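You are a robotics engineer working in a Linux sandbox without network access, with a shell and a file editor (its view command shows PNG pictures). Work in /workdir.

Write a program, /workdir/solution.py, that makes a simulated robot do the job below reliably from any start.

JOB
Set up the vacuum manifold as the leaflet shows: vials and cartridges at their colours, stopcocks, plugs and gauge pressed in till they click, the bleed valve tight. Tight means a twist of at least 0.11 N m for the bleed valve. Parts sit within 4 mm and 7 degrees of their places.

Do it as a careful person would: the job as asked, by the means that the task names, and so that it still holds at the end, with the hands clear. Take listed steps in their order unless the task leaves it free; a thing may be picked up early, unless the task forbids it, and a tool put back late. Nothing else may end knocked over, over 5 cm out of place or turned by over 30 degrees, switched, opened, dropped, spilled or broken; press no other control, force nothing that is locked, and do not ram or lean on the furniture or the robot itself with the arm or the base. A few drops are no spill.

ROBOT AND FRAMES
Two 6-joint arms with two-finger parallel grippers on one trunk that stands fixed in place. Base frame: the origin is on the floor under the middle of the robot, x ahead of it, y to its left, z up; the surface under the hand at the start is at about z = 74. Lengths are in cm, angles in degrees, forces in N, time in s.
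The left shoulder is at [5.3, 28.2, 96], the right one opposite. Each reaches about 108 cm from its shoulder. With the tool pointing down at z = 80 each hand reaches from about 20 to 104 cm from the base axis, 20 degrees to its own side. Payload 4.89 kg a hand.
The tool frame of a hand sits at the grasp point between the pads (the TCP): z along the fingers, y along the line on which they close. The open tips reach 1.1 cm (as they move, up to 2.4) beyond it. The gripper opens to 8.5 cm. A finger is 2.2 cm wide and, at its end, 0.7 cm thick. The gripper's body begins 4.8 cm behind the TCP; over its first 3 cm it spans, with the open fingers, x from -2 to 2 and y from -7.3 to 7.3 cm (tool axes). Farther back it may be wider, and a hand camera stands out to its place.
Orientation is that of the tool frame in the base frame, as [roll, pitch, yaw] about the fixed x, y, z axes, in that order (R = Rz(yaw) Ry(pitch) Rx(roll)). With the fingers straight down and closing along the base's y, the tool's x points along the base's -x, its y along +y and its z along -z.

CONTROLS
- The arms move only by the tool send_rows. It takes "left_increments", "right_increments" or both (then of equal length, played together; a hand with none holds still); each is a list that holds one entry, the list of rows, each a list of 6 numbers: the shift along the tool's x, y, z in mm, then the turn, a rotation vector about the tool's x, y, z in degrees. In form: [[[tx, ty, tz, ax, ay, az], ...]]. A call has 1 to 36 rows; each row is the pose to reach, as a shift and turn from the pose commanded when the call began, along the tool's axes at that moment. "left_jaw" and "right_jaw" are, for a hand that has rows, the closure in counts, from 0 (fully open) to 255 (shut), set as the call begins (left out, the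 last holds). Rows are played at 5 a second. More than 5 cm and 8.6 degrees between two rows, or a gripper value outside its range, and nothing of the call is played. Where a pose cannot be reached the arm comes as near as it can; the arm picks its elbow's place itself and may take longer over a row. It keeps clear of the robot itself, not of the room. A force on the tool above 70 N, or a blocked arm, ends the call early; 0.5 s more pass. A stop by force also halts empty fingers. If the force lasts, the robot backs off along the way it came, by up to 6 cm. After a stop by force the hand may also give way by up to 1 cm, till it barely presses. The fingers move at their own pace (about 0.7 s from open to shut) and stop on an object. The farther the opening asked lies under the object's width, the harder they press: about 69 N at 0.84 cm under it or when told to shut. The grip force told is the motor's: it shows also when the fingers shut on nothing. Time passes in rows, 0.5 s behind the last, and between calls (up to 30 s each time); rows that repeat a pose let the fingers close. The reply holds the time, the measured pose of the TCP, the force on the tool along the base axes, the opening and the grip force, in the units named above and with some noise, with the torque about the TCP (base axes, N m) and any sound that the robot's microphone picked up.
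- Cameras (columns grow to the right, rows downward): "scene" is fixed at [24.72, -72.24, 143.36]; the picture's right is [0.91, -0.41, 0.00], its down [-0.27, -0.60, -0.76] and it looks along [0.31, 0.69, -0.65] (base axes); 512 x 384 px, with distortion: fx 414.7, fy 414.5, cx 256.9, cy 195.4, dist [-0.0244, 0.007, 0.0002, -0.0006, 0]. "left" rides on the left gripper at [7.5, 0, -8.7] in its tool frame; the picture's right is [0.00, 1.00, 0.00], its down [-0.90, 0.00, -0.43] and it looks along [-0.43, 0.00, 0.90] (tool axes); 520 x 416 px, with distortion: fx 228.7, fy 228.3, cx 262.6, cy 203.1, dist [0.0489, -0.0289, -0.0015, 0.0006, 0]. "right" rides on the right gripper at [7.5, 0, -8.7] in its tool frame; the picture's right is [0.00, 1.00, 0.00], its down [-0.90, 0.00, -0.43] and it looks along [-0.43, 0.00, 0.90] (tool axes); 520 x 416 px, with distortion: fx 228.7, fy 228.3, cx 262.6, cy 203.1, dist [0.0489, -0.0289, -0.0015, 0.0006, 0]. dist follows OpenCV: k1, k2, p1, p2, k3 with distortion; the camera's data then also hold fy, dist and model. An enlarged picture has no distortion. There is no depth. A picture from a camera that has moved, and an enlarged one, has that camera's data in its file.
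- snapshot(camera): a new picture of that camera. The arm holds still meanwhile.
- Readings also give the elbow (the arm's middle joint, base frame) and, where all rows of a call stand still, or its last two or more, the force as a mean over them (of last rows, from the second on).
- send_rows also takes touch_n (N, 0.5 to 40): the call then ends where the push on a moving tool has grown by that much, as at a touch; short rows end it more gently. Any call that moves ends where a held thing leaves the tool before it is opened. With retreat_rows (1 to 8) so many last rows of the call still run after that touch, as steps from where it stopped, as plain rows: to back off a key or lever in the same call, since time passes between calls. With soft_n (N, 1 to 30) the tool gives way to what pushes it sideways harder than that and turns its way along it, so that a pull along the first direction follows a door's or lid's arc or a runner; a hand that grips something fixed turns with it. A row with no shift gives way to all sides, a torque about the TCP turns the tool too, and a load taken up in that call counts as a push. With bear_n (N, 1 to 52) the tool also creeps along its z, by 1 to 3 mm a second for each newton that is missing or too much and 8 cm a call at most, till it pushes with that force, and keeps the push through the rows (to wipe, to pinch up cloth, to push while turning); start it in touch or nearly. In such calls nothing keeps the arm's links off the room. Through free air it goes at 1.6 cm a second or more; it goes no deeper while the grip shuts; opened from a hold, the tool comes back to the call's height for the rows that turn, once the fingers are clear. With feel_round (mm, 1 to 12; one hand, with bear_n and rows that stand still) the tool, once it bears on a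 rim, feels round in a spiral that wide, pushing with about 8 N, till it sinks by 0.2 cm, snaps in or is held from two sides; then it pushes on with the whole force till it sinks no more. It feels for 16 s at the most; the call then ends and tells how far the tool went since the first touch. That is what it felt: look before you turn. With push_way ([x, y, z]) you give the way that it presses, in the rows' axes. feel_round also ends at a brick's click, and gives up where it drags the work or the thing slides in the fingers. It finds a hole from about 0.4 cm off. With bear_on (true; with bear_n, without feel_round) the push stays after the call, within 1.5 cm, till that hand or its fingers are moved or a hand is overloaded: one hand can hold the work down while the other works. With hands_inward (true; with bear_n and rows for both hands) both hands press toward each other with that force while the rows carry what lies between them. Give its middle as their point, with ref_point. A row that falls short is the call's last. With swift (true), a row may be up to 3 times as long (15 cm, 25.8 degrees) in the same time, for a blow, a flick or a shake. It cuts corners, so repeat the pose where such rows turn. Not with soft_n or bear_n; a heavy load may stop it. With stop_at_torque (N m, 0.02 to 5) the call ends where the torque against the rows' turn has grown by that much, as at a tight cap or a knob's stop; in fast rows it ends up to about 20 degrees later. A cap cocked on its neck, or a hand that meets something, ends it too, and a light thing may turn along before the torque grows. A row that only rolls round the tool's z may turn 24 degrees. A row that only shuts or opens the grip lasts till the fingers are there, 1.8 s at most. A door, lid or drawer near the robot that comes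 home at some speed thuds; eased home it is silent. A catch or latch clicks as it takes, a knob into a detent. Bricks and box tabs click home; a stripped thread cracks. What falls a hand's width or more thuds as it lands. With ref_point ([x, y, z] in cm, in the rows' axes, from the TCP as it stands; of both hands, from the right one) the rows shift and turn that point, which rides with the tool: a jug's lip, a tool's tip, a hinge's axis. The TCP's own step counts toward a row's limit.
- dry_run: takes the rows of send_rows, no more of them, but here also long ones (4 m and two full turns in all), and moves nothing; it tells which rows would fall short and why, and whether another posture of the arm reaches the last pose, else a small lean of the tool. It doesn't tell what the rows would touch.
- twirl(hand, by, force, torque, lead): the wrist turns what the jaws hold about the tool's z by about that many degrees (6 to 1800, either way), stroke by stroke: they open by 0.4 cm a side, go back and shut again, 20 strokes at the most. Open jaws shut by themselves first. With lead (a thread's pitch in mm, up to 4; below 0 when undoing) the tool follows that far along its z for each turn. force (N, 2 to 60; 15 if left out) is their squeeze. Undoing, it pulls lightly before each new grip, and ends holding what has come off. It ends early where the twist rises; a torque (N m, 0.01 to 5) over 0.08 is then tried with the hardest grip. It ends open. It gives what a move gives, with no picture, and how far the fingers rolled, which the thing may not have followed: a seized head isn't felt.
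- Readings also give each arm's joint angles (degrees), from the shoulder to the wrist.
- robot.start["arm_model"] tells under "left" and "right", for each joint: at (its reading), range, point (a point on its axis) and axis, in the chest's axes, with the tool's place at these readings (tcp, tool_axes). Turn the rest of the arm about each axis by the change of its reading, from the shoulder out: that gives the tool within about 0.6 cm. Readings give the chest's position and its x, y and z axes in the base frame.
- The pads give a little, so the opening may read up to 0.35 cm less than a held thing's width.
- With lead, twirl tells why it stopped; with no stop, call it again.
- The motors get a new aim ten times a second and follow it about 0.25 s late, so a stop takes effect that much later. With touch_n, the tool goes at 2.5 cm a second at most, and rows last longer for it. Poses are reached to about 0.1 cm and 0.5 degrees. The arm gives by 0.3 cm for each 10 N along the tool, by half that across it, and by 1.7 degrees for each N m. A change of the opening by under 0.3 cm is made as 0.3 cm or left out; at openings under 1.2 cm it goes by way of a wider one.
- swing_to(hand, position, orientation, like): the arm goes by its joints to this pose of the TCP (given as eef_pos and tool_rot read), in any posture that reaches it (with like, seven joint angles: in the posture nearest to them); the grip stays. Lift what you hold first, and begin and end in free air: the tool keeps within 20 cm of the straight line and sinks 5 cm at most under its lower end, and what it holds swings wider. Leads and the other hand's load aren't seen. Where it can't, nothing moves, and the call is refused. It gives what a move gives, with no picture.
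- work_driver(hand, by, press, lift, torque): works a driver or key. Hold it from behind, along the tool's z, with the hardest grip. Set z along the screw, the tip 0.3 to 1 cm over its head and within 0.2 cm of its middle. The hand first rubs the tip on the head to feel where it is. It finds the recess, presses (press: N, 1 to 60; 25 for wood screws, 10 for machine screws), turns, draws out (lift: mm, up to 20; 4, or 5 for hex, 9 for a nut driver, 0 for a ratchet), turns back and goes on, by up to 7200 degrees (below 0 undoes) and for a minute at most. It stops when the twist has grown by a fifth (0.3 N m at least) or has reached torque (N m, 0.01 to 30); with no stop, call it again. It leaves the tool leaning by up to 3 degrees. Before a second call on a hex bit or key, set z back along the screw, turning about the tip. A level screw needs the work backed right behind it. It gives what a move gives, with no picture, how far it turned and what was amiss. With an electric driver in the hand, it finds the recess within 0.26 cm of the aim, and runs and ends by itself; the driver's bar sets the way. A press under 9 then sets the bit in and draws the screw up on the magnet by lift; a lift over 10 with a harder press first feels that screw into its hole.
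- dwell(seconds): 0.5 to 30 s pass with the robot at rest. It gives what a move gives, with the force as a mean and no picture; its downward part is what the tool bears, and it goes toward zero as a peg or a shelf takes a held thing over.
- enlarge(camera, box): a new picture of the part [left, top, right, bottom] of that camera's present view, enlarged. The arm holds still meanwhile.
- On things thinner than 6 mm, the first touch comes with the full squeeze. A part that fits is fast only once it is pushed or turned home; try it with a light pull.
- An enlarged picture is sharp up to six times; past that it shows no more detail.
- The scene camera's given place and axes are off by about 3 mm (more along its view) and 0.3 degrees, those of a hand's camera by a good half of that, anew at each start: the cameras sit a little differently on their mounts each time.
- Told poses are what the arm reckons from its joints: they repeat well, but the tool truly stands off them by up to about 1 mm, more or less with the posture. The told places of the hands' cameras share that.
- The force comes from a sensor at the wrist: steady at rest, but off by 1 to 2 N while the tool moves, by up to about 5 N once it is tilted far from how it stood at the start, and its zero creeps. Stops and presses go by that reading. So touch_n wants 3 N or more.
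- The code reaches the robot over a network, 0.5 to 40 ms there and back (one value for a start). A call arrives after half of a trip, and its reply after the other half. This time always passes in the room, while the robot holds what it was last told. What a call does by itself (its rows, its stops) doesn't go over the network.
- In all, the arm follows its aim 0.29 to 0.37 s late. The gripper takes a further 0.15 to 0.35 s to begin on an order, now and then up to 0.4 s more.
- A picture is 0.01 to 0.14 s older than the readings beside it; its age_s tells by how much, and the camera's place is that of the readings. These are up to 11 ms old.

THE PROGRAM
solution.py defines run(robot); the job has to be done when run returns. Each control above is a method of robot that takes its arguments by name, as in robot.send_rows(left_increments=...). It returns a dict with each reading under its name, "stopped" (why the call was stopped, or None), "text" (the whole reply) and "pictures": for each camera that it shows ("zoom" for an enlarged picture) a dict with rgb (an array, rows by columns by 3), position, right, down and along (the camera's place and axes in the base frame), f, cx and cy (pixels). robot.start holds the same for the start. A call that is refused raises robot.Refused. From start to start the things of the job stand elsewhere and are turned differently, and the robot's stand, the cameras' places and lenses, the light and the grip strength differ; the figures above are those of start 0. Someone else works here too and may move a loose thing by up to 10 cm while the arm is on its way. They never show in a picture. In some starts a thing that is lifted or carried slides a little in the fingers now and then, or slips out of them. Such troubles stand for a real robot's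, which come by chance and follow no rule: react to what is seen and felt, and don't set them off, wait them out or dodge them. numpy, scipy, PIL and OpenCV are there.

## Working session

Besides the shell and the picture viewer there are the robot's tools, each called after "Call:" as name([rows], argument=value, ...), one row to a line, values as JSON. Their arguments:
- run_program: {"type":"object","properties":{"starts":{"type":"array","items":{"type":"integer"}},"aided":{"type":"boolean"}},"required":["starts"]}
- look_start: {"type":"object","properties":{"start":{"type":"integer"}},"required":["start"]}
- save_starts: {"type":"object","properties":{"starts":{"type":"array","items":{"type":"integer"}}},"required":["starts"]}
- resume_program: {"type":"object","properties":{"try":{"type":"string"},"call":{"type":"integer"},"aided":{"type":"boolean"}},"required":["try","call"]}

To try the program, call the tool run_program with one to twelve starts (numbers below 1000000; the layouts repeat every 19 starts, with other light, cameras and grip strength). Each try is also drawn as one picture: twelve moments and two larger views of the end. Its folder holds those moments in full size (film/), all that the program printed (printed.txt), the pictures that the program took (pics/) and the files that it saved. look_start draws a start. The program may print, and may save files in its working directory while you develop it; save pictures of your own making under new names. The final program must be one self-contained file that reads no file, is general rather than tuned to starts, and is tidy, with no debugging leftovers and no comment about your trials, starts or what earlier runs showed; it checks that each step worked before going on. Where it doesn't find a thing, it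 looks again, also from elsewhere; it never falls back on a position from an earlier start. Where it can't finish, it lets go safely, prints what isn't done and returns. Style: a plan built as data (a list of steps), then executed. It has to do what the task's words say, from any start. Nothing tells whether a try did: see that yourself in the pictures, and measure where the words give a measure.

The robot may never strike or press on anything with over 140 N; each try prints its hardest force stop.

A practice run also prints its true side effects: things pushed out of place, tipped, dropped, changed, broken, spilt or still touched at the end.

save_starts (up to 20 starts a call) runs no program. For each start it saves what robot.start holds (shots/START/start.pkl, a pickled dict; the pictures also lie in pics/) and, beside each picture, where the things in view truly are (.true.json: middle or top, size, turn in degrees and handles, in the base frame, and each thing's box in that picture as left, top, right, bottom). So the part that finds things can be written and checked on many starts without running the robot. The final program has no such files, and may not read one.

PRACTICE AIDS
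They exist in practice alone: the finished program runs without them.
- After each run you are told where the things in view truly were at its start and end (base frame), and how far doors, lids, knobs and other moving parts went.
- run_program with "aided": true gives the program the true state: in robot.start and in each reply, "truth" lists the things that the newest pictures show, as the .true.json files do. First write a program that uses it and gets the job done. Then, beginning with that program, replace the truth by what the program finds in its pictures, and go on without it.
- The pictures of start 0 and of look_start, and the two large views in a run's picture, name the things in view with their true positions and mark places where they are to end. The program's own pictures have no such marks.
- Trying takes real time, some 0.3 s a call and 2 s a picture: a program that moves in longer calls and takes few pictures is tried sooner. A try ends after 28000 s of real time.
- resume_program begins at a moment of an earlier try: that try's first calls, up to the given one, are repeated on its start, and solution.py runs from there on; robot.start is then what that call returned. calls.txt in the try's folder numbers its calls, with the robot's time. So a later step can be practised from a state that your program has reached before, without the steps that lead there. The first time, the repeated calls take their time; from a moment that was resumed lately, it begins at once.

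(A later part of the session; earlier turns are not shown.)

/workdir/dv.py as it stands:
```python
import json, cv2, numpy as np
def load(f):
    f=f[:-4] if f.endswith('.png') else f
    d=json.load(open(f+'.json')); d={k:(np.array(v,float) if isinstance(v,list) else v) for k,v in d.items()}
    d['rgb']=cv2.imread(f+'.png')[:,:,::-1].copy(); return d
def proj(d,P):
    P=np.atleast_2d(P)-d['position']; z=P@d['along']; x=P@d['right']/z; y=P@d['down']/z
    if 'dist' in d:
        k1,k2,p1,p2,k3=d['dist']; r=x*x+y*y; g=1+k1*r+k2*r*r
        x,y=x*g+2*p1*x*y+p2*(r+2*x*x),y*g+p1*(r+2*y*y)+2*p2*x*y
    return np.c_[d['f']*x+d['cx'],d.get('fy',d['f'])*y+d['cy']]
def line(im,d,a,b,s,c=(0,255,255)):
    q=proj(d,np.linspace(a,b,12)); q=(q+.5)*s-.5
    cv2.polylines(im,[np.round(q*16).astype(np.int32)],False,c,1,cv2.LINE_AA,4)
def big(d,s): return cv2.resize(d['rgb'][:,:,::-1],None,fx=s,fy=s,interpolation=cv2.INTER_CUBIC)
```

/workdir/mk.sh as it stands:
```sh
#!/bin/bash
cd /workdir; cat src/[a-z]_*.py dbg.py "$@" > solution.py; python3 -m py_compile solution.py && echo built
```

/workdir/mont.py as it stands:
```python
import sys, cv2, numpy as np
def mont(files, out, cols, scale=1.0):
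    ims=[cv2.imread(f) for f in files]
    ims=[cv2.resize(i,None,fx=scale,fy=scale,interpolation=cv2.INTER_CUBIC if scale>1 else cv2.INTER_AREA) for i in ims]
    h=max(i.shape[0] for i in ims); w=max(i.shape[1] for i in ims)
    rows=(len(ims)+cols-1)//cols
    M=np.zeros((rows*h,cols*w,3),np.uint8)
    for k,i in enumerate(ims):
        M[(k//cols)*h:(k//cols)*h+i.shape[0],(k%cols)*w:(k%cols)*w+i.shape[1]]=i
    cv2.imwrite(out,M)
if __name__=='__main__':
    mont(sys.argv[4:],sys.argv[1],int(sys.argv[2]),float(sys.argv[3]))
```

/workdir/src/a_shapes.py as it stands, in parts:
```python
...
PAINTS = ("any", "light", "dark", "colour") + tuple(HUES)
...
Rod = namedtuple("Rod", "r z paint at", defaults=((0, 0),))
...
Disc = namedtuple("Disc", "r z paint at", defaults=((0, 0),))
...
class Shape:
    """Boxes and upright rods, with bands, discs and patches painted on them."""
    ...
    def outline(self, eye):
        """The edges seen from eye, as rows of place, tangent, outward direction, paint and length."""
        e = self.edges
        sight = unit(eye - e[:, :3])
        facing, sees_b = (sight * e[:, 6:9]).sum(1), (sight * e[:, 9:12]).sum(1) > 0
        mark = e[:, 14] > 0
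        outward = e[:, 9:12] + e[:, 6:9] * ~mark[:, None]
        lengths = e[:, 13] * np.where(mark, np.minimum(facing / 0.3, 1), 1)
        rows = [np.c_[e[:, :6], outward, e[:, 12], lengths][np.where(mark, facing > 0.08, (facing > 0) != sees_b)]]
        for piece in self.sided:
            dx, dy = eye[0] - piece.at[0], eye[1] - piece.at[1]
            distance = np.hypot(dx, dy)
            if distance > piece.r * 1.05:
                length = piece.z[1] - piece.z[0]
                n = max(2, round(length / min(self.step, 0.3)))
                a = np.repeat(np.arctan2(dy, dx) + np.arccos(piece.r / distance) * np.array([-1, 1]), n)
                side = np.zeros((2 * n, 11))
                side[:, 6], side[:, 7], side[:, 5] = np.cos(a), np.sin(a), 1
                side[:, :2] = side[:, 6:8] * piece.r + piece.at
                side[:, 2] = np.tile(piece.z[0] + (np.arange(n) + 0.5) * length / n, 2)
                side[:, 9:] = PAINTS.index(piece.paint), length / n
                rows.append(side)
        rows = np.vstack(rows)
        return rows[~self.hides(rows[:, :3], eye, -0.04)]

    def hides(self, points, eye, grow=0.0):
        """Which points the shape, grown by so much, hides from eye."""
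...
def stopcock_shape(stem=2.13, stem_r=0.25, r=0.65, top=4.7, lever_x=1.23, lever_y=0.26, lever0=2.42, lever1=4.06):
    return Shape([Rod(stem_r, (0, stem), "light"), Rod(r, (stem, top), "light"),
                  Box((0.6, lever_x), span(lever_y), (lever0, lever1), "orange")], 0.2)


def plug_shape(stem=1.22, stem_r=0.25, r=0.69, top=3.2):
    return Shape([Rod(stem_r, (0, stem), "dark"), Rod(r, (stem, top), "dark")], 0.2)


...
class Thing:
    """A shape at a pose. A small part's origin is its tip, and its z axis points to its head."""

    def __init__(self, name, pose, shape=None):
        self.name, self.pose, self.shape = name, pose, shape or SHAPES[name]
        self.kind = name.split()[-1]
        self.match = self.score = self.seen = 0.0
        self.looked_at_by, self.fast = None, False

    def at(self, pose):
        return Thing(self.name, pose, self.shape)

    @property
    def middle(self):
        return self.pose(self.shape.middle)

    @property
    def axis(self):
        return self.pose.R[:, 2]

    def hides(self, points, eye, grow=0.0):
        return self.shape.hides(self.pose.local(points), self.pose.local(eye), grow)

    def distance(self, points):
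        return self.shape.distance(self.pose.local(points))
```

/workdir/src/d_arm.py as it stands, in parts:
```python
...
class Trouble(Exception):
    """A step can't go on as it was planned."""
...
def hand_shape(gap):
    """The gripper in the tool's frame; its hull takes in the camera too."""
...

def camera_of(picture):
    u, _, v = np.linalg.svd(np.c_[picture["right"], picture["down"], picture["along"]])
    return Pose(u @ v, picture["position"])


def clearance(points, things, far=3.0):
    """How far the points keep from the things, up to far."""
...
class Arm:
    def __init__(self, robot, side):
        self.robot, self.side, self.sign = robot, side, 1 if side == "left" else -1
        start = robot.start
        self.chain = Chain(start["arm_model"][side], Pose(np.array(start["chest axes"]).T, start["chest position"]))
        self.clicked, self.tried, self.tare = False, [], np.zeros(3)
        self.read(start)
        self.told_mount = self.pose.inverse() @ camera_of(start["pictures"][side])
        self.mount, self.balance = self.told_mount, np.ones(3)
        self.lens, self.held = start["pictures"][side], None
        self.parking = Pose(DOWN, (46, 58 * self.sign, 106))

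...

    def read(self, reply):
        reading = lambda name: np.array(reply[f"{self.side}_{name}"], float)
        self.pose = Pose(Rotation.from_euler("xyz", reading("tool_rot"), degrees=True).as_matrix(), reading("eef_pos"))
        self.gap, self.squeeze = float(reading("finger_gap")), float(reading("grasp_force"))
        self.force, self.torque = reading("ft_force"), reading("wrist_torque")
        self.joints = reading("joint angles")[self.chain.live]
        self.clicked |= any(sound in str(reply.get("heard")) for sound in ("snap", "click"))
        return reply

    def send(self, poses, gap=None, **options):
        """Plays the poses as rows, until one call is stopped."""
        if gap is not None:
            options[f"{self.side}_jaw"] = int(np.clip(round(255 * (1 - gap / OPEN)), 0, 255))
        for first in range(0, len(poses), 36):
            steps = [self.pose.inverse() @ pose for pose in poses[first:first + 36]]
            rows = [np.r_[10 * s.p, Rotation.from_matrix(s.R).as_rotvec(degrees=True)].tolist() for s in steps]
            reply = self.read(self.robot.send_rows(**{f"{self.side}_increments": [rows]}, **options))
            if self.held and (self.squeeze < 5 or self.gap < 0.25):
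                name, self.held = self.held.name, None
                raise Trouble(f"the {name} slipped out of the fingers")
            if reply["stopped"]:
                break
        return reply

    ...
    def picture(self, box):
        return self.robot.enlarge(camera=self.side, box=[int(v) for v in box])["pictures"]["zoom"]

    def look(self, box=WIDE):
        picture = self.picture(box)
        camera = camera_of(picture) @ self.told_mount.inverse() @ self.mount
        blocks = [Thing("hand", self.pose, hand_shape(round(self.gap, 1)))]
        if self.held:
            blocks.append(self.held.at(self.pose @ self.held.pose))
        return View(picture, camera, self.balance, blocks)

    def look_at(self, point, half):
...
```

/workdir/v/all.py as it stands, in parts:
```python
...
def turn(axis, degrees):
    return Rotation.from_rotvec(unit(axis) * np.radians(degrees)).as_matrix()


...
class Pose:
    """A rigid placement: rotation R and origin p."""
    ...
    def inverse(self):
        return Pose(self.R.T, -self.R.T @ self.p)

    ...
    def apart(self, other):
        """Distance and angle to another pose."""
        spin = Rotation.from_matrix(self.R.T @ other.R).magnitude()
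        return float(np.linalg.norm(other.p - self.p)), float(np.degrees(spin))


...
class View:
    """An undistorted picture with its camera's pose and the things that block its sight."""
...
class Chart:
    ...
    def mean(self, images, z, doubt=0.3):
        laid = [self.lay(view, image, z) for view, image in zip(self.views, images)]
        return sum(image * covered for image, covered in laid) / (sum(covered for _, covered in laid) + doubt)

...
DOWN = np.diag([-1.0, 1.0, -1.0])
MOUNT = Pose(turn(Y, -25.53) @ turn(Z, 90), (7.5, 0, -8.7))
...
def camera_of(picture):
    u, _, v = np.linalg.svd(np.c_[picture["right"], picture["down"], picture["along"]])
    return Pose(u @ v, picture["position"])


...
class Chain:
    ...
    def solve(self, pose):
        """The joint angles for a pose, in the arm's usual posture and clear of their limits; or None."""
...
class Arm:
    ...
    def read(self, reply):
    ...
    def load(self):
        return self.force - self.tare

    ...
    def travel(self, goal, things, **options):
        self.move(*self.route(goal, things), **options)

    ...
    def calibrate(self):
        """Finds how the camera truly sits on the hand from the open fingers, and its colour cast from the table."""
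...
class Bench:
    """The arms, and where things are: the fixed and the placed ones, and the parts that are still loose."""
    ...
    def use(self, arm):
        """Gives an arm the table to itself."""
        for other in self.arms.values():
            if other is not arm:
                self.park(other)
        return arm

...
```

```bash
cd /workdir && grep -n -E "^ \[|^  >|grip|Step|  the" runs/012_start11/printed.txt | sed -n '32,62p' | cut -c1-170; python3 mont.py v/a.png 4 1 runs/012_start11/n030.png runs/012_start11/n031.png runs/012_start11/n032.png runs/012_start11/n033.png
```

```text
85: [19] last stopcock m0.75 tip shift [-0.01  0.19 -0.  ] turn [-0.  -0.   0.1] err [-0.12  0.16  0.11] tilt 0/1 yaw 166/-104.0
86:    grip tcp [65.05  0.75 90.76] L [ 1.1 -2.7  1.7] gap 1.27/50
88: [20] confirm stopcock m0.65 tip shift [ 0.03  0.06 -0.55] turn [-0.1 -0.8  0.9] err [-0.    0.04  0.08] tilt 1/1 yaw 179/-90.0
98: [21] confirm stopcock m0.85 tip shift [-0.02  0.02  0.  ] turn [-0.3 -0.6  0.9] err [0.04 0.05 0.07] tilt 0/0 yaw 179/-91.0
100:Step 5: stopcock
101:  > right stopcock [ 53.96 -41.63  74.56] tilt 88 -> green stopcock c1.4 slant 54 handtilt 34>54 ex1
102: [22] last stopcock m0.92 tip shift [-0.18 -0.05 -0.09] turn [-0.  -0.1  0. ] err [-0.   -0.02  0.13] tilt 89/90 yaw 173/174.0
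103:    grip tcp [ 54.11 -39.65  76.94] L [-0.2 -3.7 -1. ] gap 1.93/48
104: [23] hold stopcock m0.78 tip shift [-0.18 -0.01 -0.  ] turn [ 0.2 -1.2 -0.2] err [ 0.01 -0.18 -0.15] tilt 1/2 yaw 165/-105.0
105: [24] aim lid m0.76 tip shift [-0.15 -0.09 -0.09] turn [-0.1 -0.   0. ] err [-0.04 -0.1  -0.01] tilt 0/0
132: [25] hold stopcock m0.18 tip shift [-0.09 -0.    0.02] turn [-0.  -0.3  0. ] err [ 0.17 -0.14 -0.47] tilt 0/2 yaw 164/-146.0
133:  the stopcock isn't seen in the fingers
134: [26] hold stopcock m0.46 tip shift [0.13 0.   1.42] turn [ 0.  23.8 -0. ] 
136:  the right arm was stopped short (stopped in row 2 (right hand): the force on the tool passed its limit at 88 N (the readings are from after the stop); the commanded
196: [27] hold stopcock m0.34 tip shift [0.01 0.01 0.05] turn [-0.   0.1  0. ] 
212:  > right stopcock [ 50.96 -42.99  74.6 ] tilt 90 -> green stopcock c1.1 slant 42 handtilt 48>42 ex1
215: [28] last stopcock m0.80 tip shift [-0.04  0.17 -0.02] turn [-0.1 -0.1  0.3] err [-0.08  0.11  0.03] tilt 90/90 yaw 149/-31.0
219:    grip tcp [ 49.5  -45.15  76.63] L [-0.1  8.   2.1] gap 1.93/47
223: [29] hold stopcock m0.14 tip shift [ 0.02 -0.   -0.  ] turn [ 0.3  0.1 -0.3] err [-0.05  0.04  0.04] tilt 0/2 yaw -165/-76.0
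224:  the stopcock isn't seen in the fingers
228: [30] hold stopcock m0.29 tip shift [ 0.05  0.01 -0.05] turn [ 0.4 -0.4 -0.5] err [-0.08 -0.01  0.11] tilt 90/90 yaw 149/-32.0
240:  > right stopcock [ 50.84 -42.82  74.6 ] tilt 90 -> green stopcock c1.2 slant 42 handtilt 48>42 ex1
242: [31] last stopcock m0.81 tip shift [-0.02  0.17 -0.01] turn [-0.1 -0.1  0.2] err [-0.1   0.17  0.02] tilt 90/90 yaw 148/-32.0
246:    grip tcp [ 49.61 -44.53  76.68] L [-1.3 -0.3  0.1] gap 1.93/51
251: [32] hold stopcock m0.16 tip shift [ 0.05  0.   -0.  ] turn [ 0.3  0.3 -0.3] err [ 0.01 -0.01  0.04] tilt 0/1 yaw -165/-76.0
252:  the stopcock isn't seen in the fingers
255: [33] hold stopcock m0.22 tip shift [-0.02 -0.    0.03] turn [0.  0.3 0. ] err [0.02 0.05 0.05] tilt 89/90 yaw 148/-34.0
256:  the stopcock isn't seen in the fingers
258:  the stopcock slipped out of the fingers
```

View /workdir/v/a.png

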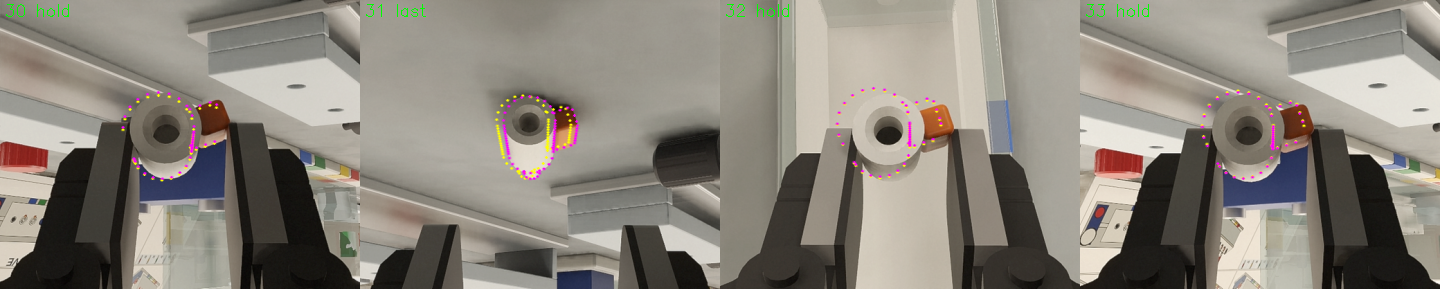

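```bash
cd /workdir && python3 -c "
import cv2,numpy as np
a=[cv2.resize(cv2.imread(f'runs/012_start11/n{k:03d}.png')[50:230,90:270],None,fx=2.6,fy=2.6,interpolation=cv2.INTER_CUBIC) for k in (23,31,32)]
cv2.imwrite('v/a.png',np.hstack(a))"
```

```text
(no output)
```

View /workdir/v/a.png

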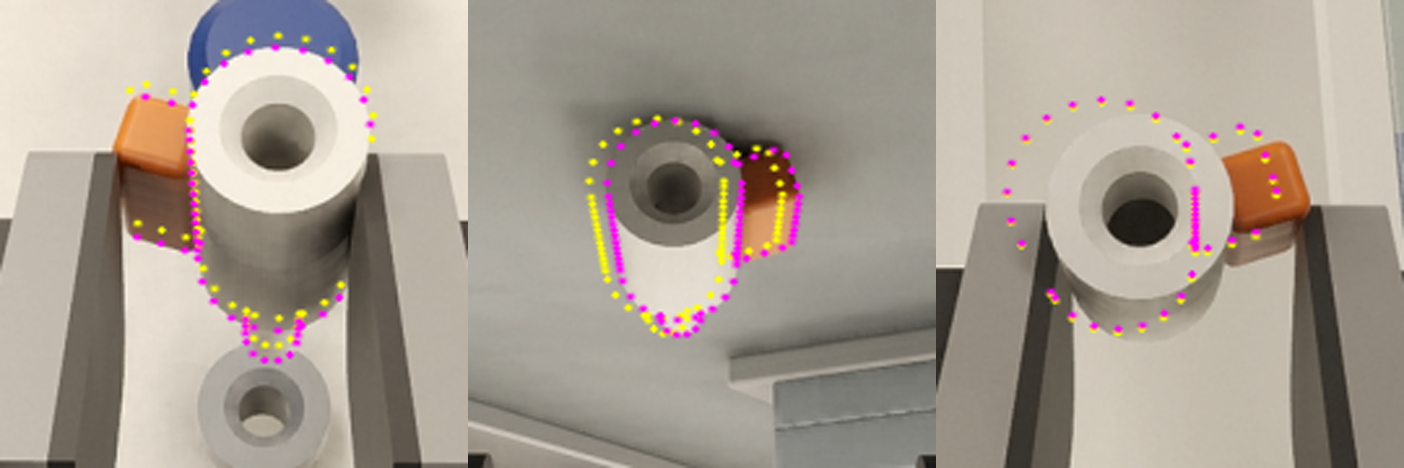

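```bash
cd /workdir && grep -n enlarge runs/012_start11/calls.txt | tail -42 | cut -c1-150 | awk 'NR%1==0' | tail -42; cat runs/012_start11/pics/524_zoom.json | head -c 700
```

```text
366:366 620.9 s enlarge
368:368 622.8 s enlarge
370:370 624.7 s enlarge
372:372 626.6 s enlarge
374:374 629.3 s enlarge
376:376 631.2 s enlarge
378:378 633.1 s enlarge
380:380 635.0 s enlarge
384:384 652.7 s enlarge
386:386 654.8 s enlarge
388:388 656.7 s enlarge
390:390 658.6 s enlarge
392:392 660.9 s enlarge
394:394 662.8 s enlarge
396:396 664.7 s enlarge
398:398 666.6 s enlarge
400:400 669.3 s enlarge
402:402 671.2 s enlarge
404:404 673.1 s enlarge
406:406 675.0 s enlarge
409:409 683.9 s enlarge
417:417 705.2 s enlarge
419:419 707.8 s enlarge
421:421 710.3 s enlarge
423:423 714.0 s enlarge
425:425 716.5 s enlarge
427:427 719.0 s enlarge
429:429 724.5 s enlarge
431:431 727.1 s enlarge
433:433 729.6 s enlarge
436:436 737.7 s enlarge
443:443 752.9 s enlarge
447:447 761.4 s enlarge
454:454 778.6 s enlarge
456:456 781.2 s enlarge
458:458 783.7 s enlarge
460:460 789.0 s enlarge
462:462 791.5 s enlarge
464:464 794.0 s enlarge
466:466 800.7 s enlarge
474:474 816.9 s enlarge
477:477 824.2 s enlarge
{"position": [43.14, -54.19, 81.82], "right": [-0.8423, 0.5389, 0.0115], "down": [0.1671, 0.2407, 0.9561], "along": [0.5124, 0.8073, -0.2928], "f": 910.1, "cx": 268.4, "cy": 99.9, "age_s": 0.046}
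```

```bash
cd /workdir && python3 - <<'E'
import json,glob,numpy as np,cv2
fs=sorted(glob.glob('runs/012_start11/pics/*_zoom.json'))
import re
def best(k):
    t=cv2.imread(f'runs/012_start11/n{k:03d}.png').astype(float); b=[]
    for f in fs:
        im=cv2.imread(f.replace('.json','.png')); im=cv2.resize(im,t.shape[1::-1],interpolation=cv2.INTER_AREA); im=255*(im/255.)**.8
        b.append((np.abs(im-t).mean(),f))
    return min(b)
for k in (5,11,23,25,27,29,32):
    e,f=best(k); d=json.load(open(f)); print(k,round(e,1),f[-14:],d['f'],d['cx'],d['cy'],d['position'],d['age_s'])
E
```

```text
5 1.3 /138_zoom.json 936.2 264.5 123.2 [57.69, -8.79, 101.86] 0.027
11 1.3 /191_zoom.json 932.7 266.4 127.4 [57.67, 4.09, 101.81] 0.043
23 1.5 /299_zoom.json 928.1 262.4 69.5 [64.89, -10.38, 103.05] 0.032
25 1.5 /335_zoom.json 937.8 264.5 57.8 [65.11, -10.59, 99.29] 0.042
27 1.4 /452_zoom.json 994.3 262.8 48.5 [55.65, -26.72, 78.93] 0.029
29 1.2 /488_zoom.json 939.9 264.5 88.1 [65.03, -3.63, 103.78] 0.035
32 1.3 /521_zoom.json 910.1 268.4 99.9 [64.89, -3.42, 103.27] 0.032
```

```bash
cd /workdir && cat > x3.py <<'E'

def run(robot):
    bench=Bench(robot); arm=bench.arms['right']
    def rel(P): return 'p %s r %s'%((P.p-MOUNT.p).round(3),Rotation.from_matrix(MOUNT.R.T@P.R).as_rotvec(degrees=True).round(2))
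    print('told',rel(arm.told_mount))
    bench.use(arm).travel(Pose(DOWN,(56,-40,104)),())
    for yaw,tilt in ((0,0),(90,0),(160,0),(160,50),(-150,50),(0,50),(0,0)):
        P=Pose(turn(Z,yaw)@turn(Y,tilt)@DOWN,(56,-30,100))
        if arm.chain.solve(P) is None: print('no',yaw,tilt); continue
        arm.travel(P,())
        p0=arm.pose
        r=robot.enlarge(camera='right',box=[132,30,392,238]); c=camera_of(r['pictures']['zoom'])
        print(yaw,tilt,'j',arm.joints.round(0),'aim err',(p0.p-P.p).round(2),'stale',rel(p0.inverse()@c), 'keys' if 'right_eef_pos' in r else 'NO POSE')
        arm.read(robot.dwell(seconds=1)); print('    after dwell',(arm.pose.p-p0.p).round(3),'%.2f'%arm.pose.apart(p0)[1])
        r=robot.enlarge(camera='right',box=[132,30,392,238]); c=camera_of(r['pictures']['zoom']); print('    told',rel(arm.pose.inverse()@c))
        arm.calibrate(); print('    cal',rel(arm.mount))
    print(list(r))
E
./mk.sh x3.py
```

```text
built
```

Call:
run_program(starts=[11], aided=true)

```text
start 11: the program ran to its end; ended at 56 s after 45 calls; force stops 0; side effects: none; picture: runs/013_start11/film.png
truly, at the start (base frame, cm): vial carrier middle [48.3, 25.9, 78.3], turned 91.0 degrees; manifold lid middle [52.8, -1.7, 76.2], turned -88.0 degrees; red-banded vial middle [57.7, 27.0, 78.2], turned -104.0 degrees; red-banded cartridge middle [70.0, 31.3, 78.5], turned -95.0 degrees; yellow-banded vial middle [59.8, 35.5, 78.2], turned -104.0 degrees; yellow-banded cartridge middle [77.2, 0.8, 77.7], turned 93.0 degrees; green-banded vial middle [56.6, 22.7, 78.2], turned -104.0 degrees; green-banded cartridge middle [77.0, 35.7, 77.7], turned 41.0 degrees; blue-banded vial middle [58.8, 31.2, 78.2], turned -104.0 degrees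; blue-banded cartridge middle [70.6, 15.0, 77.7], turned -27.0 degrees; luer stopcock middle [61.5, -29.4, 77.2], turned -90.0 degrees; luer stopcock middle [61.5, -33.8, 77.2], turned -90.0 degrees; luer stopcock middle [53.9, -41.7, 74.6], turned 174.0 degrees; luer stopcock middle [71.8, -53.9, 74.6], turned -18.0 degrees; blanking plug middle [52.6, -20.6, 74.7], turned 36.0 degrees; blanking plug middle [46.9, -39.7, 74.7], turned -179.0 degrees
truly, at the end (base frame, cm): vial carrier middle [48.3, 25.9, 78.3], turned 91.0 degrees; manifold lid middle [52.8, -1.7, 76.2], turned -88.0 degrees; red-banded vial middle [57.7, 27.0, 78.2], turned -104.0 degrees; red-banded cartridge middle [70.0, 31.3, 78.5], turned -95.0 degrees; yellow-banded vial middle [59.8, 35.5, 78.2], turned -104.0 degrees; yellow-banded cartridge middle [77.2, 0.8, 77.7], turned 93.0 degrees; green-banded vial middle [56.6, 22.7, 78.2], turned -104.0 degrees; green-banded cartridge middle [77.0, 35.7, 77.7], turned 41.0 degrees; blue-banded vial middle [58.8, 31.2, 78.2], turned -104.0 degrees; blue-banded cartridge middle [70.6, 15.0, 77.7], turned -27.0 degrees; luer stopcock middle [61.5, -29.4, 77.2], turned -90.0 degrees; luer stopcock middle [61.5, -33.8, 77.2], turned -90.0 degrees; luer stopcock middle [53.9, -41.7, 74.6], turned 174.0 degrees; luer stopcock middle [71.8, -53.9, 74.6], turned -18.0 degrees; blanking plug middle [52.6, -20.6, 74.7], turned 36.0 degrees; blanking plug middle [46.9, -39.7, 74.7], turned -179.0 degrees
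told p [ 0.14 -0.08  0.05] r [ 0.04 -0.04  0.05]
0 0 j [ -2.   4. 107. 111.  90.  -2.] aim err [-0.04 -0.02 -0.03] stale p [ 0.14 -0.03  0.07] r [ 0.05 -0.03  0.03] NO POSE
    after dwell [0.   0.   0.01] 0.00
    told p [ 0.14 -0.03  0.07] r [ 0.05 -0.04  0.03]
    cal p [0.   0.03 0.01] r [ 0.01 -0.03 -0.07]
90 0 j [ -2.   4. 107. 111.  90. -92.] aim err [-0.04  0.   -0.01] stale p [0.06 0.13 0.04] r [ 0.13 -0.06  0.07] NO POSE
    after dwell [0. 0. 0.] 0.00
    told p [0.06 0.13 0.04] r [ 0.13 -0.07  0.08]
    cal p [0.   0.04 0.01] r [ 0.01 -0.03 -0.06]
160 0 j [  -2.    4.  107.  111.   90. -162.] aim err [0.03 0.07 0.05] stale p [-0.08  0.09  0.12] r [0.   0.03 0.02] NO POSE
    after dwell [0. 0. 0.] 0.00
    told p [-0.08  0.09  0.12] r [-0.    0.03  0.03]
    cal p [0.   0.04 0.01] r [ 0.01 -0.03 -0.06]
160 50 j [   8.    4.  136.  187.  111. -161.] aim err [ 0.01 -0.07 -0.06] stale p [-0.12  0.09 -0.07] r [0.04 0.1  0.08] NO POSE
    after dwell [0.01 0.   0.  ] 0.00
    told p [-0.12  0.09 -0.07] r [0.03 0.1  0.08]
    cal p [0.   0.03 0.01] r [ 0.01 -0.03 -0.07]
-150 50 j [-19.  -4. 142. 176.  55. 144.] aim err [0.01 0.05 0.02] stale p [-0.14 -0.01 -0.08] r [ 0.04 -0.    0.  ] NO POSE
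    after dwell [0. 0. 0.] 0.10
    told p [-0.14 -0.01 -0.08] r [0.04 0.04 0.09]
    cal p [0.   0.04 0.01] r [ 0.01 -0.03 -0.07]
0 50 j [-1. 34. 69. 52. 91. -1.] aim err [-0.01 -0.06 -0.01] stale p [ 0.04 -0.05  0.13] r [ 0.07 -0.    0.04] NO POSE
    after dwell [0. 0. 0.] 0.00
    told p [ 0.04 -0.05  0.13] r [ 0.05 -0.    0.05]
    cal p [0.   0.03 0.01] r [ 0.01 -0.03 -0.07]
0 0 j [ -2.   4. 107. 111.  90.  -1.] aim err [ 0.    0.07 -0.02] stale p [ 0.15 -0.07  0.05] r [ 0.01 -0.09  0.04] NO POSE
    after dwell [0. 0. 0.] 0.00
    told p [ 0.15 -0.07  0.06] r [ 0.02 -0.09  0.04]
    cal p [0.   0.04 0.01] r [ 0.01 -0.03 -0.07]
['stopped', 'text', '2.02 times; it has an f, cx and cy of its own', 'truth', 'pictures']
```

```bash
cd /workdir && cat > t_mount.py <<'E'
from dev import *
import pickle
for s in range(0,19,2):
    fs=sorted(glob.glob(f'sv/{s}/*_zoom.png'))
    st=pickle.load(open(f'shots/{s}/start.pkl','rb'))
    out=[]
    for h,side in enumerate(('right','left')):
        class R: start=st
        a=Arm(R,side); it=iter(fs[14*h+1:14*h+3]); a.picture=lambda box: load(next(it)); a.calibrate()
        rel=lambda P:'p %s r %s'%((P.p-MOUNT.p).round(2),Rotation.from_matrix(MOUNT.R.T@P.R).as_rotvec(degrees=True).round(2))
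        out.append('told '+rel(a.told_mount)+' cal '+rel(a.mount))
    print(s,' | '.join(out))
E
OMP_NUM_THREADS=1 python3 t_mount.py
```

```text
0 told p [ 0.14 -0.02  0.03] r [ 0.16  0.09 -0.07] cal p [ 0.02 -0.    0.15] r [ 0.    0.   -0.03] | told p [ 0.04  0.06 -0.05] r [ 0.08  0.07 -0.03] cal p [ 0.01  0.06 -0.32] r [ 0.01 -0.03 -0.06]
2 told p [ 0.   -0.14  0.03] r [-0.    0.03  0.05] cal p [-0.09  0.04  0.36] r [ 0.01 -0.   -0.01] | told p [ 0.03 -0.05 -0.02] r [-0.01 -0.03  0.03] cal p [ 0.13 -0.13 -0.17] r [-0.    0.    0.03]
4 told p [ 0.1  -0.04  0.04] r [ 0.09  0.11 -0.  ] cal p [-0.07 -0.14 -0.03] r [0.   0.   0.01] | told p [ 0.07  0.02 -0.07] r [ 0.08  0.15 -0.  ] cal p [-0.1  -0.01  0.19] r [0.01 0.03 0.1 ]
6 told p [0.13 0.   0.02] r [-0.01 -0.03  0.03] cal p [-0.08  0.01 -0.03] r [0.01 0.02 0.07] | told p [ 0.05  0.04 -0.06] r [-0.01 -0.03  0.05] cal p [-0.11  0.09  0.3 ] r [ 0.01 -0.01 -0.07]
8 told p [0.02 0.11 0.04] r [ 0.04 -0.09  0.09] cal p [ 0.2   0.14 -0.65] r [ 0.01  0.02 -0.01] | told p [-0.03  0.04 -0.05] r [ 0.07 -0.05  0.08] cal p [ 0.12 -0.16 -0.08] r [-0.   -0.01  0.01]
10 told p [-0.03  0.07  0.03] r [-0.01 -0.09 -0.03] cal p [ 0.13  0.14 -0.16] r [0.   0.02 0.01] | told p [-0.05  0.03 -0.04] r [ 0.07 -0.09 -0.01] cal p [-0.08 -0.02  0.25] r [-0.    0.01  0.03]
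12 told p [-0.1  -0.03  0.06] r [-0.02  0.08 -0.07] cal p [-0.08 -0.03  0.08] r [-0.    0.02  0.02] | told p [-0.05 -0.03 -0.04] r [ 0.02  0.   -0.07] cal p [0.23 0.11 0.1 ] r [0.02 0.01 0.06]
14 told p [0.13 0.07 0.06] r [ 0.04  0.08 -0.01] cal p [ 0.19 -0.07 -0.26] r [0.   0.02 0.06] | told p [ 0.01  0.04 -0.08] r [0.04 0.01 0.01] cal p [-0.19 -0.16  0.11] r [ 0.   -0.   -0.04]
16 told p [0.05 0.12 0.04] r [-0.02 -0.04 -0.03] cal p [ 0.03  0.01 -0.37] r [0.   0.02 0.01] | told p [-0.02  0.05 -0.02] r [-0.1  -0.02  0.01] cal p [-0.11  0.06 -0.12] r [0.   0.02 0.06]
18 told p [-0.05  0.12  0.05] r [0.04 0.08 0.01] cal p [0.   0.03 0.07] r [0.   0.01 0.02] | told p [-0.05  0.04 -0.07] r [0.01 0.08 0.01] cal p [ 0.03 -0.05  0.16] r [ 0.    0.01 -0.01]
```

```bash
cd /workdir && for s in 0 3 8 11; do echo "== $s"; sed -n '/Step 1/,/Step 4/p' runs/011_start$s/printed.txt | grep -v -E "^ \[.*(last|seat|confirm)" | cut -c1-200 | head -24; done | head -90
```

```text
== 0
Step 1: lid
  > left lid [46.43 -0.15 76.16] tilt 0 -> lid c0.0 slant 0 handtilt 0>0 ex1
 [2] hold lid m0.78 tip shift [ 0.01 -0.04  0.03] turn [-0.  -0.1 -0. ] err [-0.02  0.01  0.02] tilt 0/0
   t133 l [60.35  2.51 88.07] F [ 0.1  0.3 -1.2] gap 1.77/66N | stopped in row 13 (left hand): TOUCH
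    touch -0.00 tcp [60.35  2.51 88.07] F [ 0.1  0.3 -1.2] gap 1.77 tip [60.34  2.5  83.3 ]
     off [ 0.02 -0.   -0.01] tilt 0.3 yaw -0.2
Step 2: plug
  > right plug [ 41.46 -17.75  74.71] tilt 90 -> right plug c0.5 slant 42 handtilt 48>42 ex1
 [5] hold plug m0.82 tip shift [-0.02  0.04  0.02] turn [-0.  -1.2  1.4] err [-0.1   0.01  0.09] tilt 1/1
   t208 r [58.58 -7.57 89.01] F [-0.5  0.2 -1.5] gap 1.39/53N | stopped in row 8 (right hand): TOUCH
    touch 0.91 tcp [58.58 -7.57 89.01] F [-0.5  0.2 -1.5] gap 1.39 tip [60.37 -7.13 85.49]
   t225 r [58.59 -7.21 88.54] F [-3.5 -8.9  4.7] gap 1.39/55N | the right tool went since the first touch: [0.01, 0.37, -0.4]
    push 50 tcp [58.59 -7.21 88.54] F [-3.5 -8.9  4.7] gap 1.39 tip [60.48 -6.91 85.06]
    push 2 tcp [58.61 -7.2  88.55] F [-5.9 -9.9  2. ] gap 1.39 tip [60.48 -6.91 85.06]
  the plug didn't click in
 [6] hold plug m0.27 tip shift [-0.09  0.   -0.07] turn [-0.  -0.4  0.1] err [ 0.02 -0.07  0.6 ] tilt 90/48
   t241 r [ 42.64 -16.29  77.62] F [-0.5 -0.3  0.7] gap 1.36/55N | stopped in row 11 (right hand): TOUCH
    touch 1.08 tcp [ 42.64 -16.29  77.62] F [-0.5 -0.3  0.7] gap 1.36 tip [ 40.49 -18.95  75.81]
  > right plug [ 42.14 -16.88  74.71] tilt 90 -> right plug c0.8 slant 54 handtilt 36>54 ex1
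   t302 r [ 44.04 -14.7   78.67] F [0.5 1.7 3.6] gap 2.75/0N | stopped in row 3 (right hand): TOUCH
  the fingers met something on their way to the plug
  > right plug [ 42.15 -16.85  74.71] tilt 90 -> right plug c1.0 slant 90 handtilt 0>90 ex1
   t358 r [ 42.75 -16.04  78.55] F [ 0.  -0.2  2.9] gap 2.65/0N | stopped in row 3 (right hand): TOUCH
  the fingers met something on their way to the plug
== 3
Step 1: valve
  > right valve [ 79.9  -21.1   75.51] tilt 0 -> valve c0.1 slant 0 handtilt 0>0 ex1
 [2] hold valve m0.93 tip shift [-0.    0.02 -0.  ] turn [ 0.  -0.4  0. ] 
   t142 r [57.51 -9.19 83.03] F [-1.6  1.1 -1.7] gap 2.57/63N | stopped in row 7 (right hand): TOUCH
    touch 0.74 tcp [57.51 -9.19 83.03] F [-1.6  1.1 -1.7] gap 2.57 tip [57.46 -9.13 78.72]
   t148 r [57.46 -9.24 83.04] F [0.9 0.1 0.1] gap 2.57/62N | the right tool went since the first touch: [-0.09, -0.02, 0.01] / stopped in row 5 (right hand): it sank and bears again, or is held from t
    push 8 tcp [57.46 -9.24 83.04] F [0.9 0.1 0.1] gap 2.57 tip [57.45 -9.17 78.73]
    push 3 tcp [57.46 -9.23 83.03] F [ 0.3 -0.5  3.1] gap 2.57 tip [57.45 -9.16 78.72]
   t220 r [57.49 -9.21 82.9 ] F [ 0.1 -0.1  0.2] gap 3.81/0N | fingers rolled: 1080.0 / strokes: 7
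    twirl tcp [57.49 -9.21 82.9 ] F [ 0.1 -0.1  0.2] gap 3.81 tip [57.57 -9.29 78.6 ]
    twist [-0.02  0.02  0.02] tcp [57.51 -9.2  82.9 ] F [ 0.2  0.1 -0.2] gap 2.57 
   t298 r [57.57 -9.22 82.62] F [ 0.5  0.3 -0.2] gap 3.81/0N | fingers rolled: 910.0 / strokes: 6
    twirl tcp [57.57 -9.22 82.62] F [ 0.5  0.3 -0.2] gap 3.81 tip [57.64 -9.28 78.32]
    twist [-0.04  0.01  0.01] tcp [57.48 -9.2  82.59] F [-0.2 -0.2  0.3] gap 2.57 
   t336 r [57.52 -9.17 82.59] F [ 0.4 -0.1  0.3] gap 3.81/0N | fingers rolled: 109.0 / strokes: 3 / stopped: the twist at the wrist rose to the torque asked for
    twirl tcp [57.52 -9.17 82.59] F [ 0.4 -0.1  0.3] gap 3.81 tip [57.57 -9.14 78.28]
   t339 r [57.52 -9.17 82.6 ] F [0.5 0.5 0.5] gap 2.57/80N | stopped in row 3 (right hand): the torque grew by the amount asked; the commanded pose is now the measured one
    twist [-0.06  0.05 -0.08] tcp [57.52 -9.17 82.6 ] F [0.5 0.5 0.5] gap 2.57 
     off [-0.01 -0.05  0.17] tilt 0.8 yaw -57.2
Step 2: gauge
  > right gauge [ 75.8  -28.95  77.13] tilt 0 -> gauge c0.1 slant 0 handtilt 0>0 ex1
 [5] hold gauge m0.63 tip shift [-0.13  0.03  0.1 ] turn [ 0.1 -0.6  0.2] 
   t369 r [63.21 -9.2  83.81] F [ 1.   1.3 -0.1] gap 4.21/70N | stopped in row 9 (right hand): TOUCH
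    touch 1.19 tcp [63.21 -9.2  83.81] F [ 1.   1.3 -0.1] gap 4.21 tip [63.13 -9.06 78.76]
== 8
Step 1: lid
  > left lid [58.05  3.63 76.11] tilt 0 -> lid c0.0 slant 0 handtilt 0>0 ex1
 [2] hold lid m0.85 tip shift [ 0.01  0.04 -0.02] turn [0.  0.4 0. ] err [-0.01  0.01 -0.  ] tilt 0/0
   t132 l [70.29  2.42 87.94] F [ 0.4 -0.1 -1.6] gap 1.79/59N | stopped in row 12 (left hand): TOUCH
    touch 0.07 tcp [70.29  2.42 87.94] F [ 0.4 -0.1 -1.6] gap 1.79 tip [70.34  2.4  83.32]
     off [-0.01 -0.07  0.02] tilt 0.3 yaw -0.0
Step 2: plug
  > right plug [ 52.6  -12.4   74.59] tilt 89 -> right plug c0.5 slant 42 handtilt 47>42 ex1
 [5] hold plug m0.71 tip shift [-0.03  0.   -0.04] turn [-0.  -0.2 -0.1] err [-0.05 -0.04 -0.17] tilt 1/1
   t196 r [71.92 -8.03 89.01] F [-0.2 -0.2 -1.5] gap 1.40/45N | stopped in row 9 (right hand): TOUCH
    touch 0.71 tcp [71.92 -8.03 89.01] F [-0.2 -0.2 -1.5] gap 1.40 tip [70.25 -7.2  85.25]
   t213 r [71.68 -7.83 88.7 ] F [2.4 1.6 4.9] gap 1.40/46N | the right tool went since the first touch: [-0.25, 0.23, -0.25]
    push 50 tcp [71.68 -7.83 88.7 ] F [2.4 1.6 4.9] gap 1.40 tip [69.98 -7.05 84.95]
    push 2 tcp [71.66 -7.82 88.69] F [0.2 1.7 3. ] gap 1.40 tip [69.95 -7.05 84.94]
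  the plug didn't click in
 [6] hold plug m0.74 tip shift [-0.1  -0.   -0.25] turn [-0.  -5.7  0.1] err [ 0.13 -0.05 -0.12] tilt 95/96
   t230 r [ 50.92 -11.69  76.64] F [1.5 2.7 2.5] gap 1.40/46N | stopped in row 15 (right hand): TOUCH
    touch 0.05 tcp [ 50.92 -11.69  76.64] F [1.5 2.7 2.5] gap 1.40 tip [ 54.14 -12.88  74.62]
  > right plug [ 53.88 -18.06  74.6 ] tilt 87 -> right plug c0.3 slant 30 handtilt 57>30 ex1
 [8] hold plug m0.94 tip shift [0.06 0.01 0.03] turn [-0.  -0.3  0.8] err [ 0.12 -0.03 -0.06] tilt 0/3
   t289 r [68.7  -7.63 89.48] F [0.8 1.7 1.2] gap 1.40/50N | stopped in row 8 (right hand): TOUCH
    touch 0.96 tcp [68.7  -7.63 89.48] F [0.8 1.7 1.2] gap 1.40 tip [70.23 -7.26 85.48]
   t293 r [68.6  -7.59 87.57] F [0.  2.1 5.5] gap 1.40/49N | the right tool went since the first touch: [-0.1, 0.01, -1.62] / heard: snap / stopped in row 5 (right hand): it sank and bears again, or i
    push 50 tcp [68.6  -7.59 87.57] F [0.  2.1 5.5] gap 1.40 tip [70.73 -7.02 83.88]
== 11
Step 1: lid
  > left lid [52.86 -1.76 76.18] tilt 0 -> lid c0.0 slant 0 handtilt 0>0 ex1
 [2] hold lid m0.76 tip shift [-0.   -0.04  0.06] turn [-0.   0.  -0.1] err [-0.02 -0.09 -0.04] tilt 0/0
   t133 l [65.42 -2.61 87.99] F [ 0.4 -0.3 -1.6] gap 1.75/60N | stopped in row 12 (left hand): TOUCH
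    touch -0.01 tcp [65.42 -2.61 87.99] F [ 0.4 -0.3 -1.6] gap 1.75 tip [65.37 -2.63 83.29]
     off [ 0.05 -0.02  0.01] tilt 0.1 yaw -0.1
Step 2: stopcock
  > right stopcock [ 61.54 -29.39  77.31] tilt 0 -> blue stopcock c0.0 slant 0 handtilt 0>0 ex1
 [5] hold stopcock m0.70 tip shift [-0.14 -0.   -0.09] turn [-0.  -2.7 -0.5] err [0.07 0.03 0.1 ] tilt 3/1
   t202 r [65.63 -8.97 91.47] F [ 0.2  0.3 -0.6] gap 1.27/49N | stopped in row 12 (right hand): TOUCH
    touch 0.34 tcp [65.63 -8.97 91.47] F [ 0.2  0.3 -0.6] gap 1.27 tip [65.37 -8.92 84.96]
   t207 r [65.67 -9.02 89.31] F [-1.4  0.6  3. ] gap 1.27/50N | the right tool went since the first touch: [0.06, -0.04, -2.1] / heard: snap / stopped in row 5 (right hand): it sank and bears again, o
    push 50 tcp [65.67 -9.02 89.31] F [-1.4  0.6  3. ] gap 1.27 tip [65.25 -9.01 82.81]
    push 2 tcp [65.67 -9.01 89.31] F [-0.7  0.   1.9] gap 1.27 tip [65.25 -9.   82.81]
```

```bash
cd /workdir && rm -rf src_ctx4 && cp -r src src_ctx4 && python3 - <<'E'
import re
def sub(f,a,b,n=1):
    s=open('src/'+f).read(); assert s.count(a)>=1,(f,a); s=s.replace(a,b) if n==0 else s.replace(a,b,n); open('src/'+f,'w').write(s)
# shapes
sub('a_shapes.py','''        rows = [np.c_[e[:, :6], outward, e[:, 12], lengths][np.where(mark, facing > 0.08, (facing > 0) != sees_b)]]
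''','''        raised = 0.2 * e[:, 6:9] * mark[:, None]
        rows = [np.c_[e[:, :6], outward, e[:, 12], lengths, raised][np.where(mark, facing > 0.08, (facing > 0) != sees_b)]]
''')
sub('a_shapes.py','side = np.zeros((2 * n, 11))','side = np.zeros((2 * n, 14))')
sub('a_shapes.py','side[:, 9:] = PAINTS','side[:, 9:11] = PAINTS')
sub('a_shapes.py','self.hides(rows[:, :3], eye, -0.04)]','self.hides(rows[:, :3] + rows[:, 11:], eye, -0.04)]')
sub('a_shapes.py','''Rod(r, (stem, top), "light"),
''','''Rod(r, (stem, top), "light"), Disc(r, top, "any"), Disc(0.26, top - 0.15, "any"),
''')
sub('a_shapes.py','''    return Shape([Rod(stem_r, (0, stem), "dark"), Rod(r, (stem, top), "dark")], 0.2)''',
'''    return Shape([Rod(stem_r, (0, stem), "dark"), Rod(r, (stem, 3.03), "dark"), Rod(0.56, (3.03, top), None), Disc(0.56, top, "any")], 0.2)''')
# arm
sub('d_arm.py','''def camera_of(picture):
    u, _, v = np.linalg.svd(np.c_[picture["right"], picture["down"], picture["along"]])
    return Pose(u @ v, picture["position"])


''','')
sub('d_arm.py','''        self.told_mount = self.pose.inverse() @ camera_of(start["pictures"][side])
        self.mount, self.balance = self.told_mount, np.ones(3)
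        self.lens, self.held = start["pictures"][side], None
''','''        self.lens, self.mount, self.balance = start["pictures"][side], MOUNT, np.ones(3)
        self.held = self.dropped = None
''')
sub('d_arm.py','''        picture = self.picture(box)
        camera = camera_of(picture) @ self.told_mount.inverse() @ self.mount
        blocks = [Thing("hand", self.pose, hand_shape(round(self.gap, 1)))]
        if self.held:
            blocks.append(self.held.at(self.pose @ self.held.pose))
        return View(picture, camera, self.balance, blocks)
''','''        blocks = [Thing("hand", self.pose, hand_shape(round(self.gap, 1)))] + ([self.part] if self.held else [])
        return View(self.picture(box), self.pose @ self.mount, self.balance, blocks)
''')
sub('d_arm.py','''                name, self.held = self.held.name, None
                raise Trouble(f"the {name} slipped out of the fingers")
''','''                self.dropped, self.held = self.part, None
                raise Trouble(f"the {self.dropped.name} slipped out of the fingers")
''')
sub('d_arm.py','''    def read(self, reply):
''','''    @property
    def part(self):
        """The held part, where it is now."""
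        return self.held.at(self.pose @ self.held.pose)

    def holding(self, pose):
        """The pose of the tool that puts the held part at this pose."""
        return pose @ self.held.pose.inverse()

    def read(self, reply):
''')
E
cat t_small.py t_cal.py; grep -n "camera_of" *.py | grep -v solution
```

```text
from t_big2 import *
def allbig(s):
    R,L=survey(s); T=bigs(s); tank=[t for t in T if t.name=='tank'][0]
    return R,L,T+find_leaflet(tank,R+L)
NAME=lambda n:{'luer stopcock':'stopcock','blanking plug':'plug'}.get(n,n.replace('-banded',''))
RIGHT={'stopcock':4,'plug':2,'valve':1}; LEFT={f'{c} {k}':1 for c in COLOURS for k in('vial','cartridge')}
def compare(s,F):
    TT=[t for t in truth(s) if 'lid' not in t['name'] and 'carrier' not in t['name']]; out=[]
    for f in F:
        c=[t for t in TT if NAME(t['name'])==f.name]
        d=min([np.linalg.norm(f.middle-t['centre']) for t in c],default=-1)
        if d>0.35 or f.match<0.55 or (d<0 and (f.match<.7 or angle(f.axis,Z)>5)): out.append('%s d%.1f m%.2f tilt%.0f z%.1f s%.0f'%(f.name,d,f.match,angle(f.axis,Z),f.middle[2]-74,f.score))
    for t in TT:
        if not any(f.name==NAME(t['name']) and np.linalg.norm(f.middle-t['centre'])<1 for f in F): out.append('MISS %s %s tilt %s'%(NAME(t['name']),t['centre'],t.get('tilt')))
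    return out
if __name__=='__main__':
  res={}
  for s in map(int,sys.argv[2:]):
    R,L,T=allbig(s); t0=time.time()
    F=find_small({**RIGHT,'gauge':1},R,T); t1=time.time(); F+=find_small(LEFT,L,T)
    print(s,'%.0f+%.0fs'%(t1-t0,time.time()-t1),len(F),' | '.join(compare(s,F)),flush=True)
    pickle.dump([(t.name,t.pose.R,t.pose.p) for t in T+F],open(f'v/all{s}.pkl','wb'))
from t_fing import *
from tune import tune
FK=dict(thick=0.62,rubber=0.135,length=3.76)
def mounts(s,hand,off=(0,0,0)):
    D,st=views_for(s,hand); t,_=calib(D,**FK)
    tool=Pose(Rotation.from_euler('xyz',st[hand+'_tool_rot'],degrees=True).as_matrix(),st[hand+'_eef_pos'])
    tm=tool.inverse()@ortho_R(told(st['pictures'][hand]))
    true=(t.pose.inverse()@NOM).moved(off)
    return D,tm.inverse()@true,tm,true
def getviews(s,hand):
    D,fix,tm,true=mounts(s,hand)
    m=np.median(np.vstack([d['rgb'][::8,::8].reshape(-1,3) for d in D[3:11]]),0); bal=m.mean()/m
    return [View(d,ortho_R(told(d))@fix,bal) for d in D],tm,true
if __name__=='__main__':
    cases=[];out=[]
    for s in range(19):
        L=[t for t in truth(s) if t['name']=='manifold lid'][0]
        for hand in ('right','left'):
            V,tm,true=getviews(s,hand); p0=Pose(turn(Z,L['yaw']+90),[*L['centre'][:2],74])
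            cases.append([Thing('lid',p0),V[11:14],(),p0]); out.append((tm.p,true.p))
    par=tune(lid_shape,cases,['x','y','z1','port_z','port_r','knob_r','knob_z'],slack=(1,1,.05,.1,.1,20),iters=5)
    E=[]
    for c,(a,b) in zip(cases,out):
        ts=[fit(c[0],[v],slack=(1,1,1,.01,.01,20),reaches=(.2,.1,.06)) for v in c[1]]
        e=np.array([t.pose.p-c[3].p for t in ts])*10; E.append(np.r_[e.mean(0),(e-e.mean(0)).ravel(),(a-NOM.p)*10,(b-NOM.p)*10])
    E=np.array(E); np.set_printoptions(precision=1); print(E[:6]); print(E[0::2].mean(0));print(E[1::2].mean(0));print(E.std(0))
t_dis.py:4:    d=json.load(open(d0+f'{n:03d}_zoom.json')); d['rgb']=cv2.imread(d0+f'{n:03d}_zoom.png')[:,:,::-1].copy(); return View(d,camera_of(d))
t_dis3.py:9:    Rm=np.array([Rotation.from_matrix(DOWN.T@camera_of(json.load(open(f))).R@MOUNT.R.T).as_rotvec(degrees=True) for f in fs[:14]])
t_dis4.py:16:                p=pic(f); tool=camera_of(p)@a.told_mount.inverse(); v=View(p,tool@mount)
x3.py:12:        r=robot.enlarge(camera='right',box=[132,30,392,238]); c=camera_of(r['pictures']['zoom'])
x3.py:15:        r=robot.enlarge(camera='right',box=[132,30,392,238]); c=camera_of(r['pictures']['zoom']); print('    told',rel(arm.pose.inverse()@c))
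```

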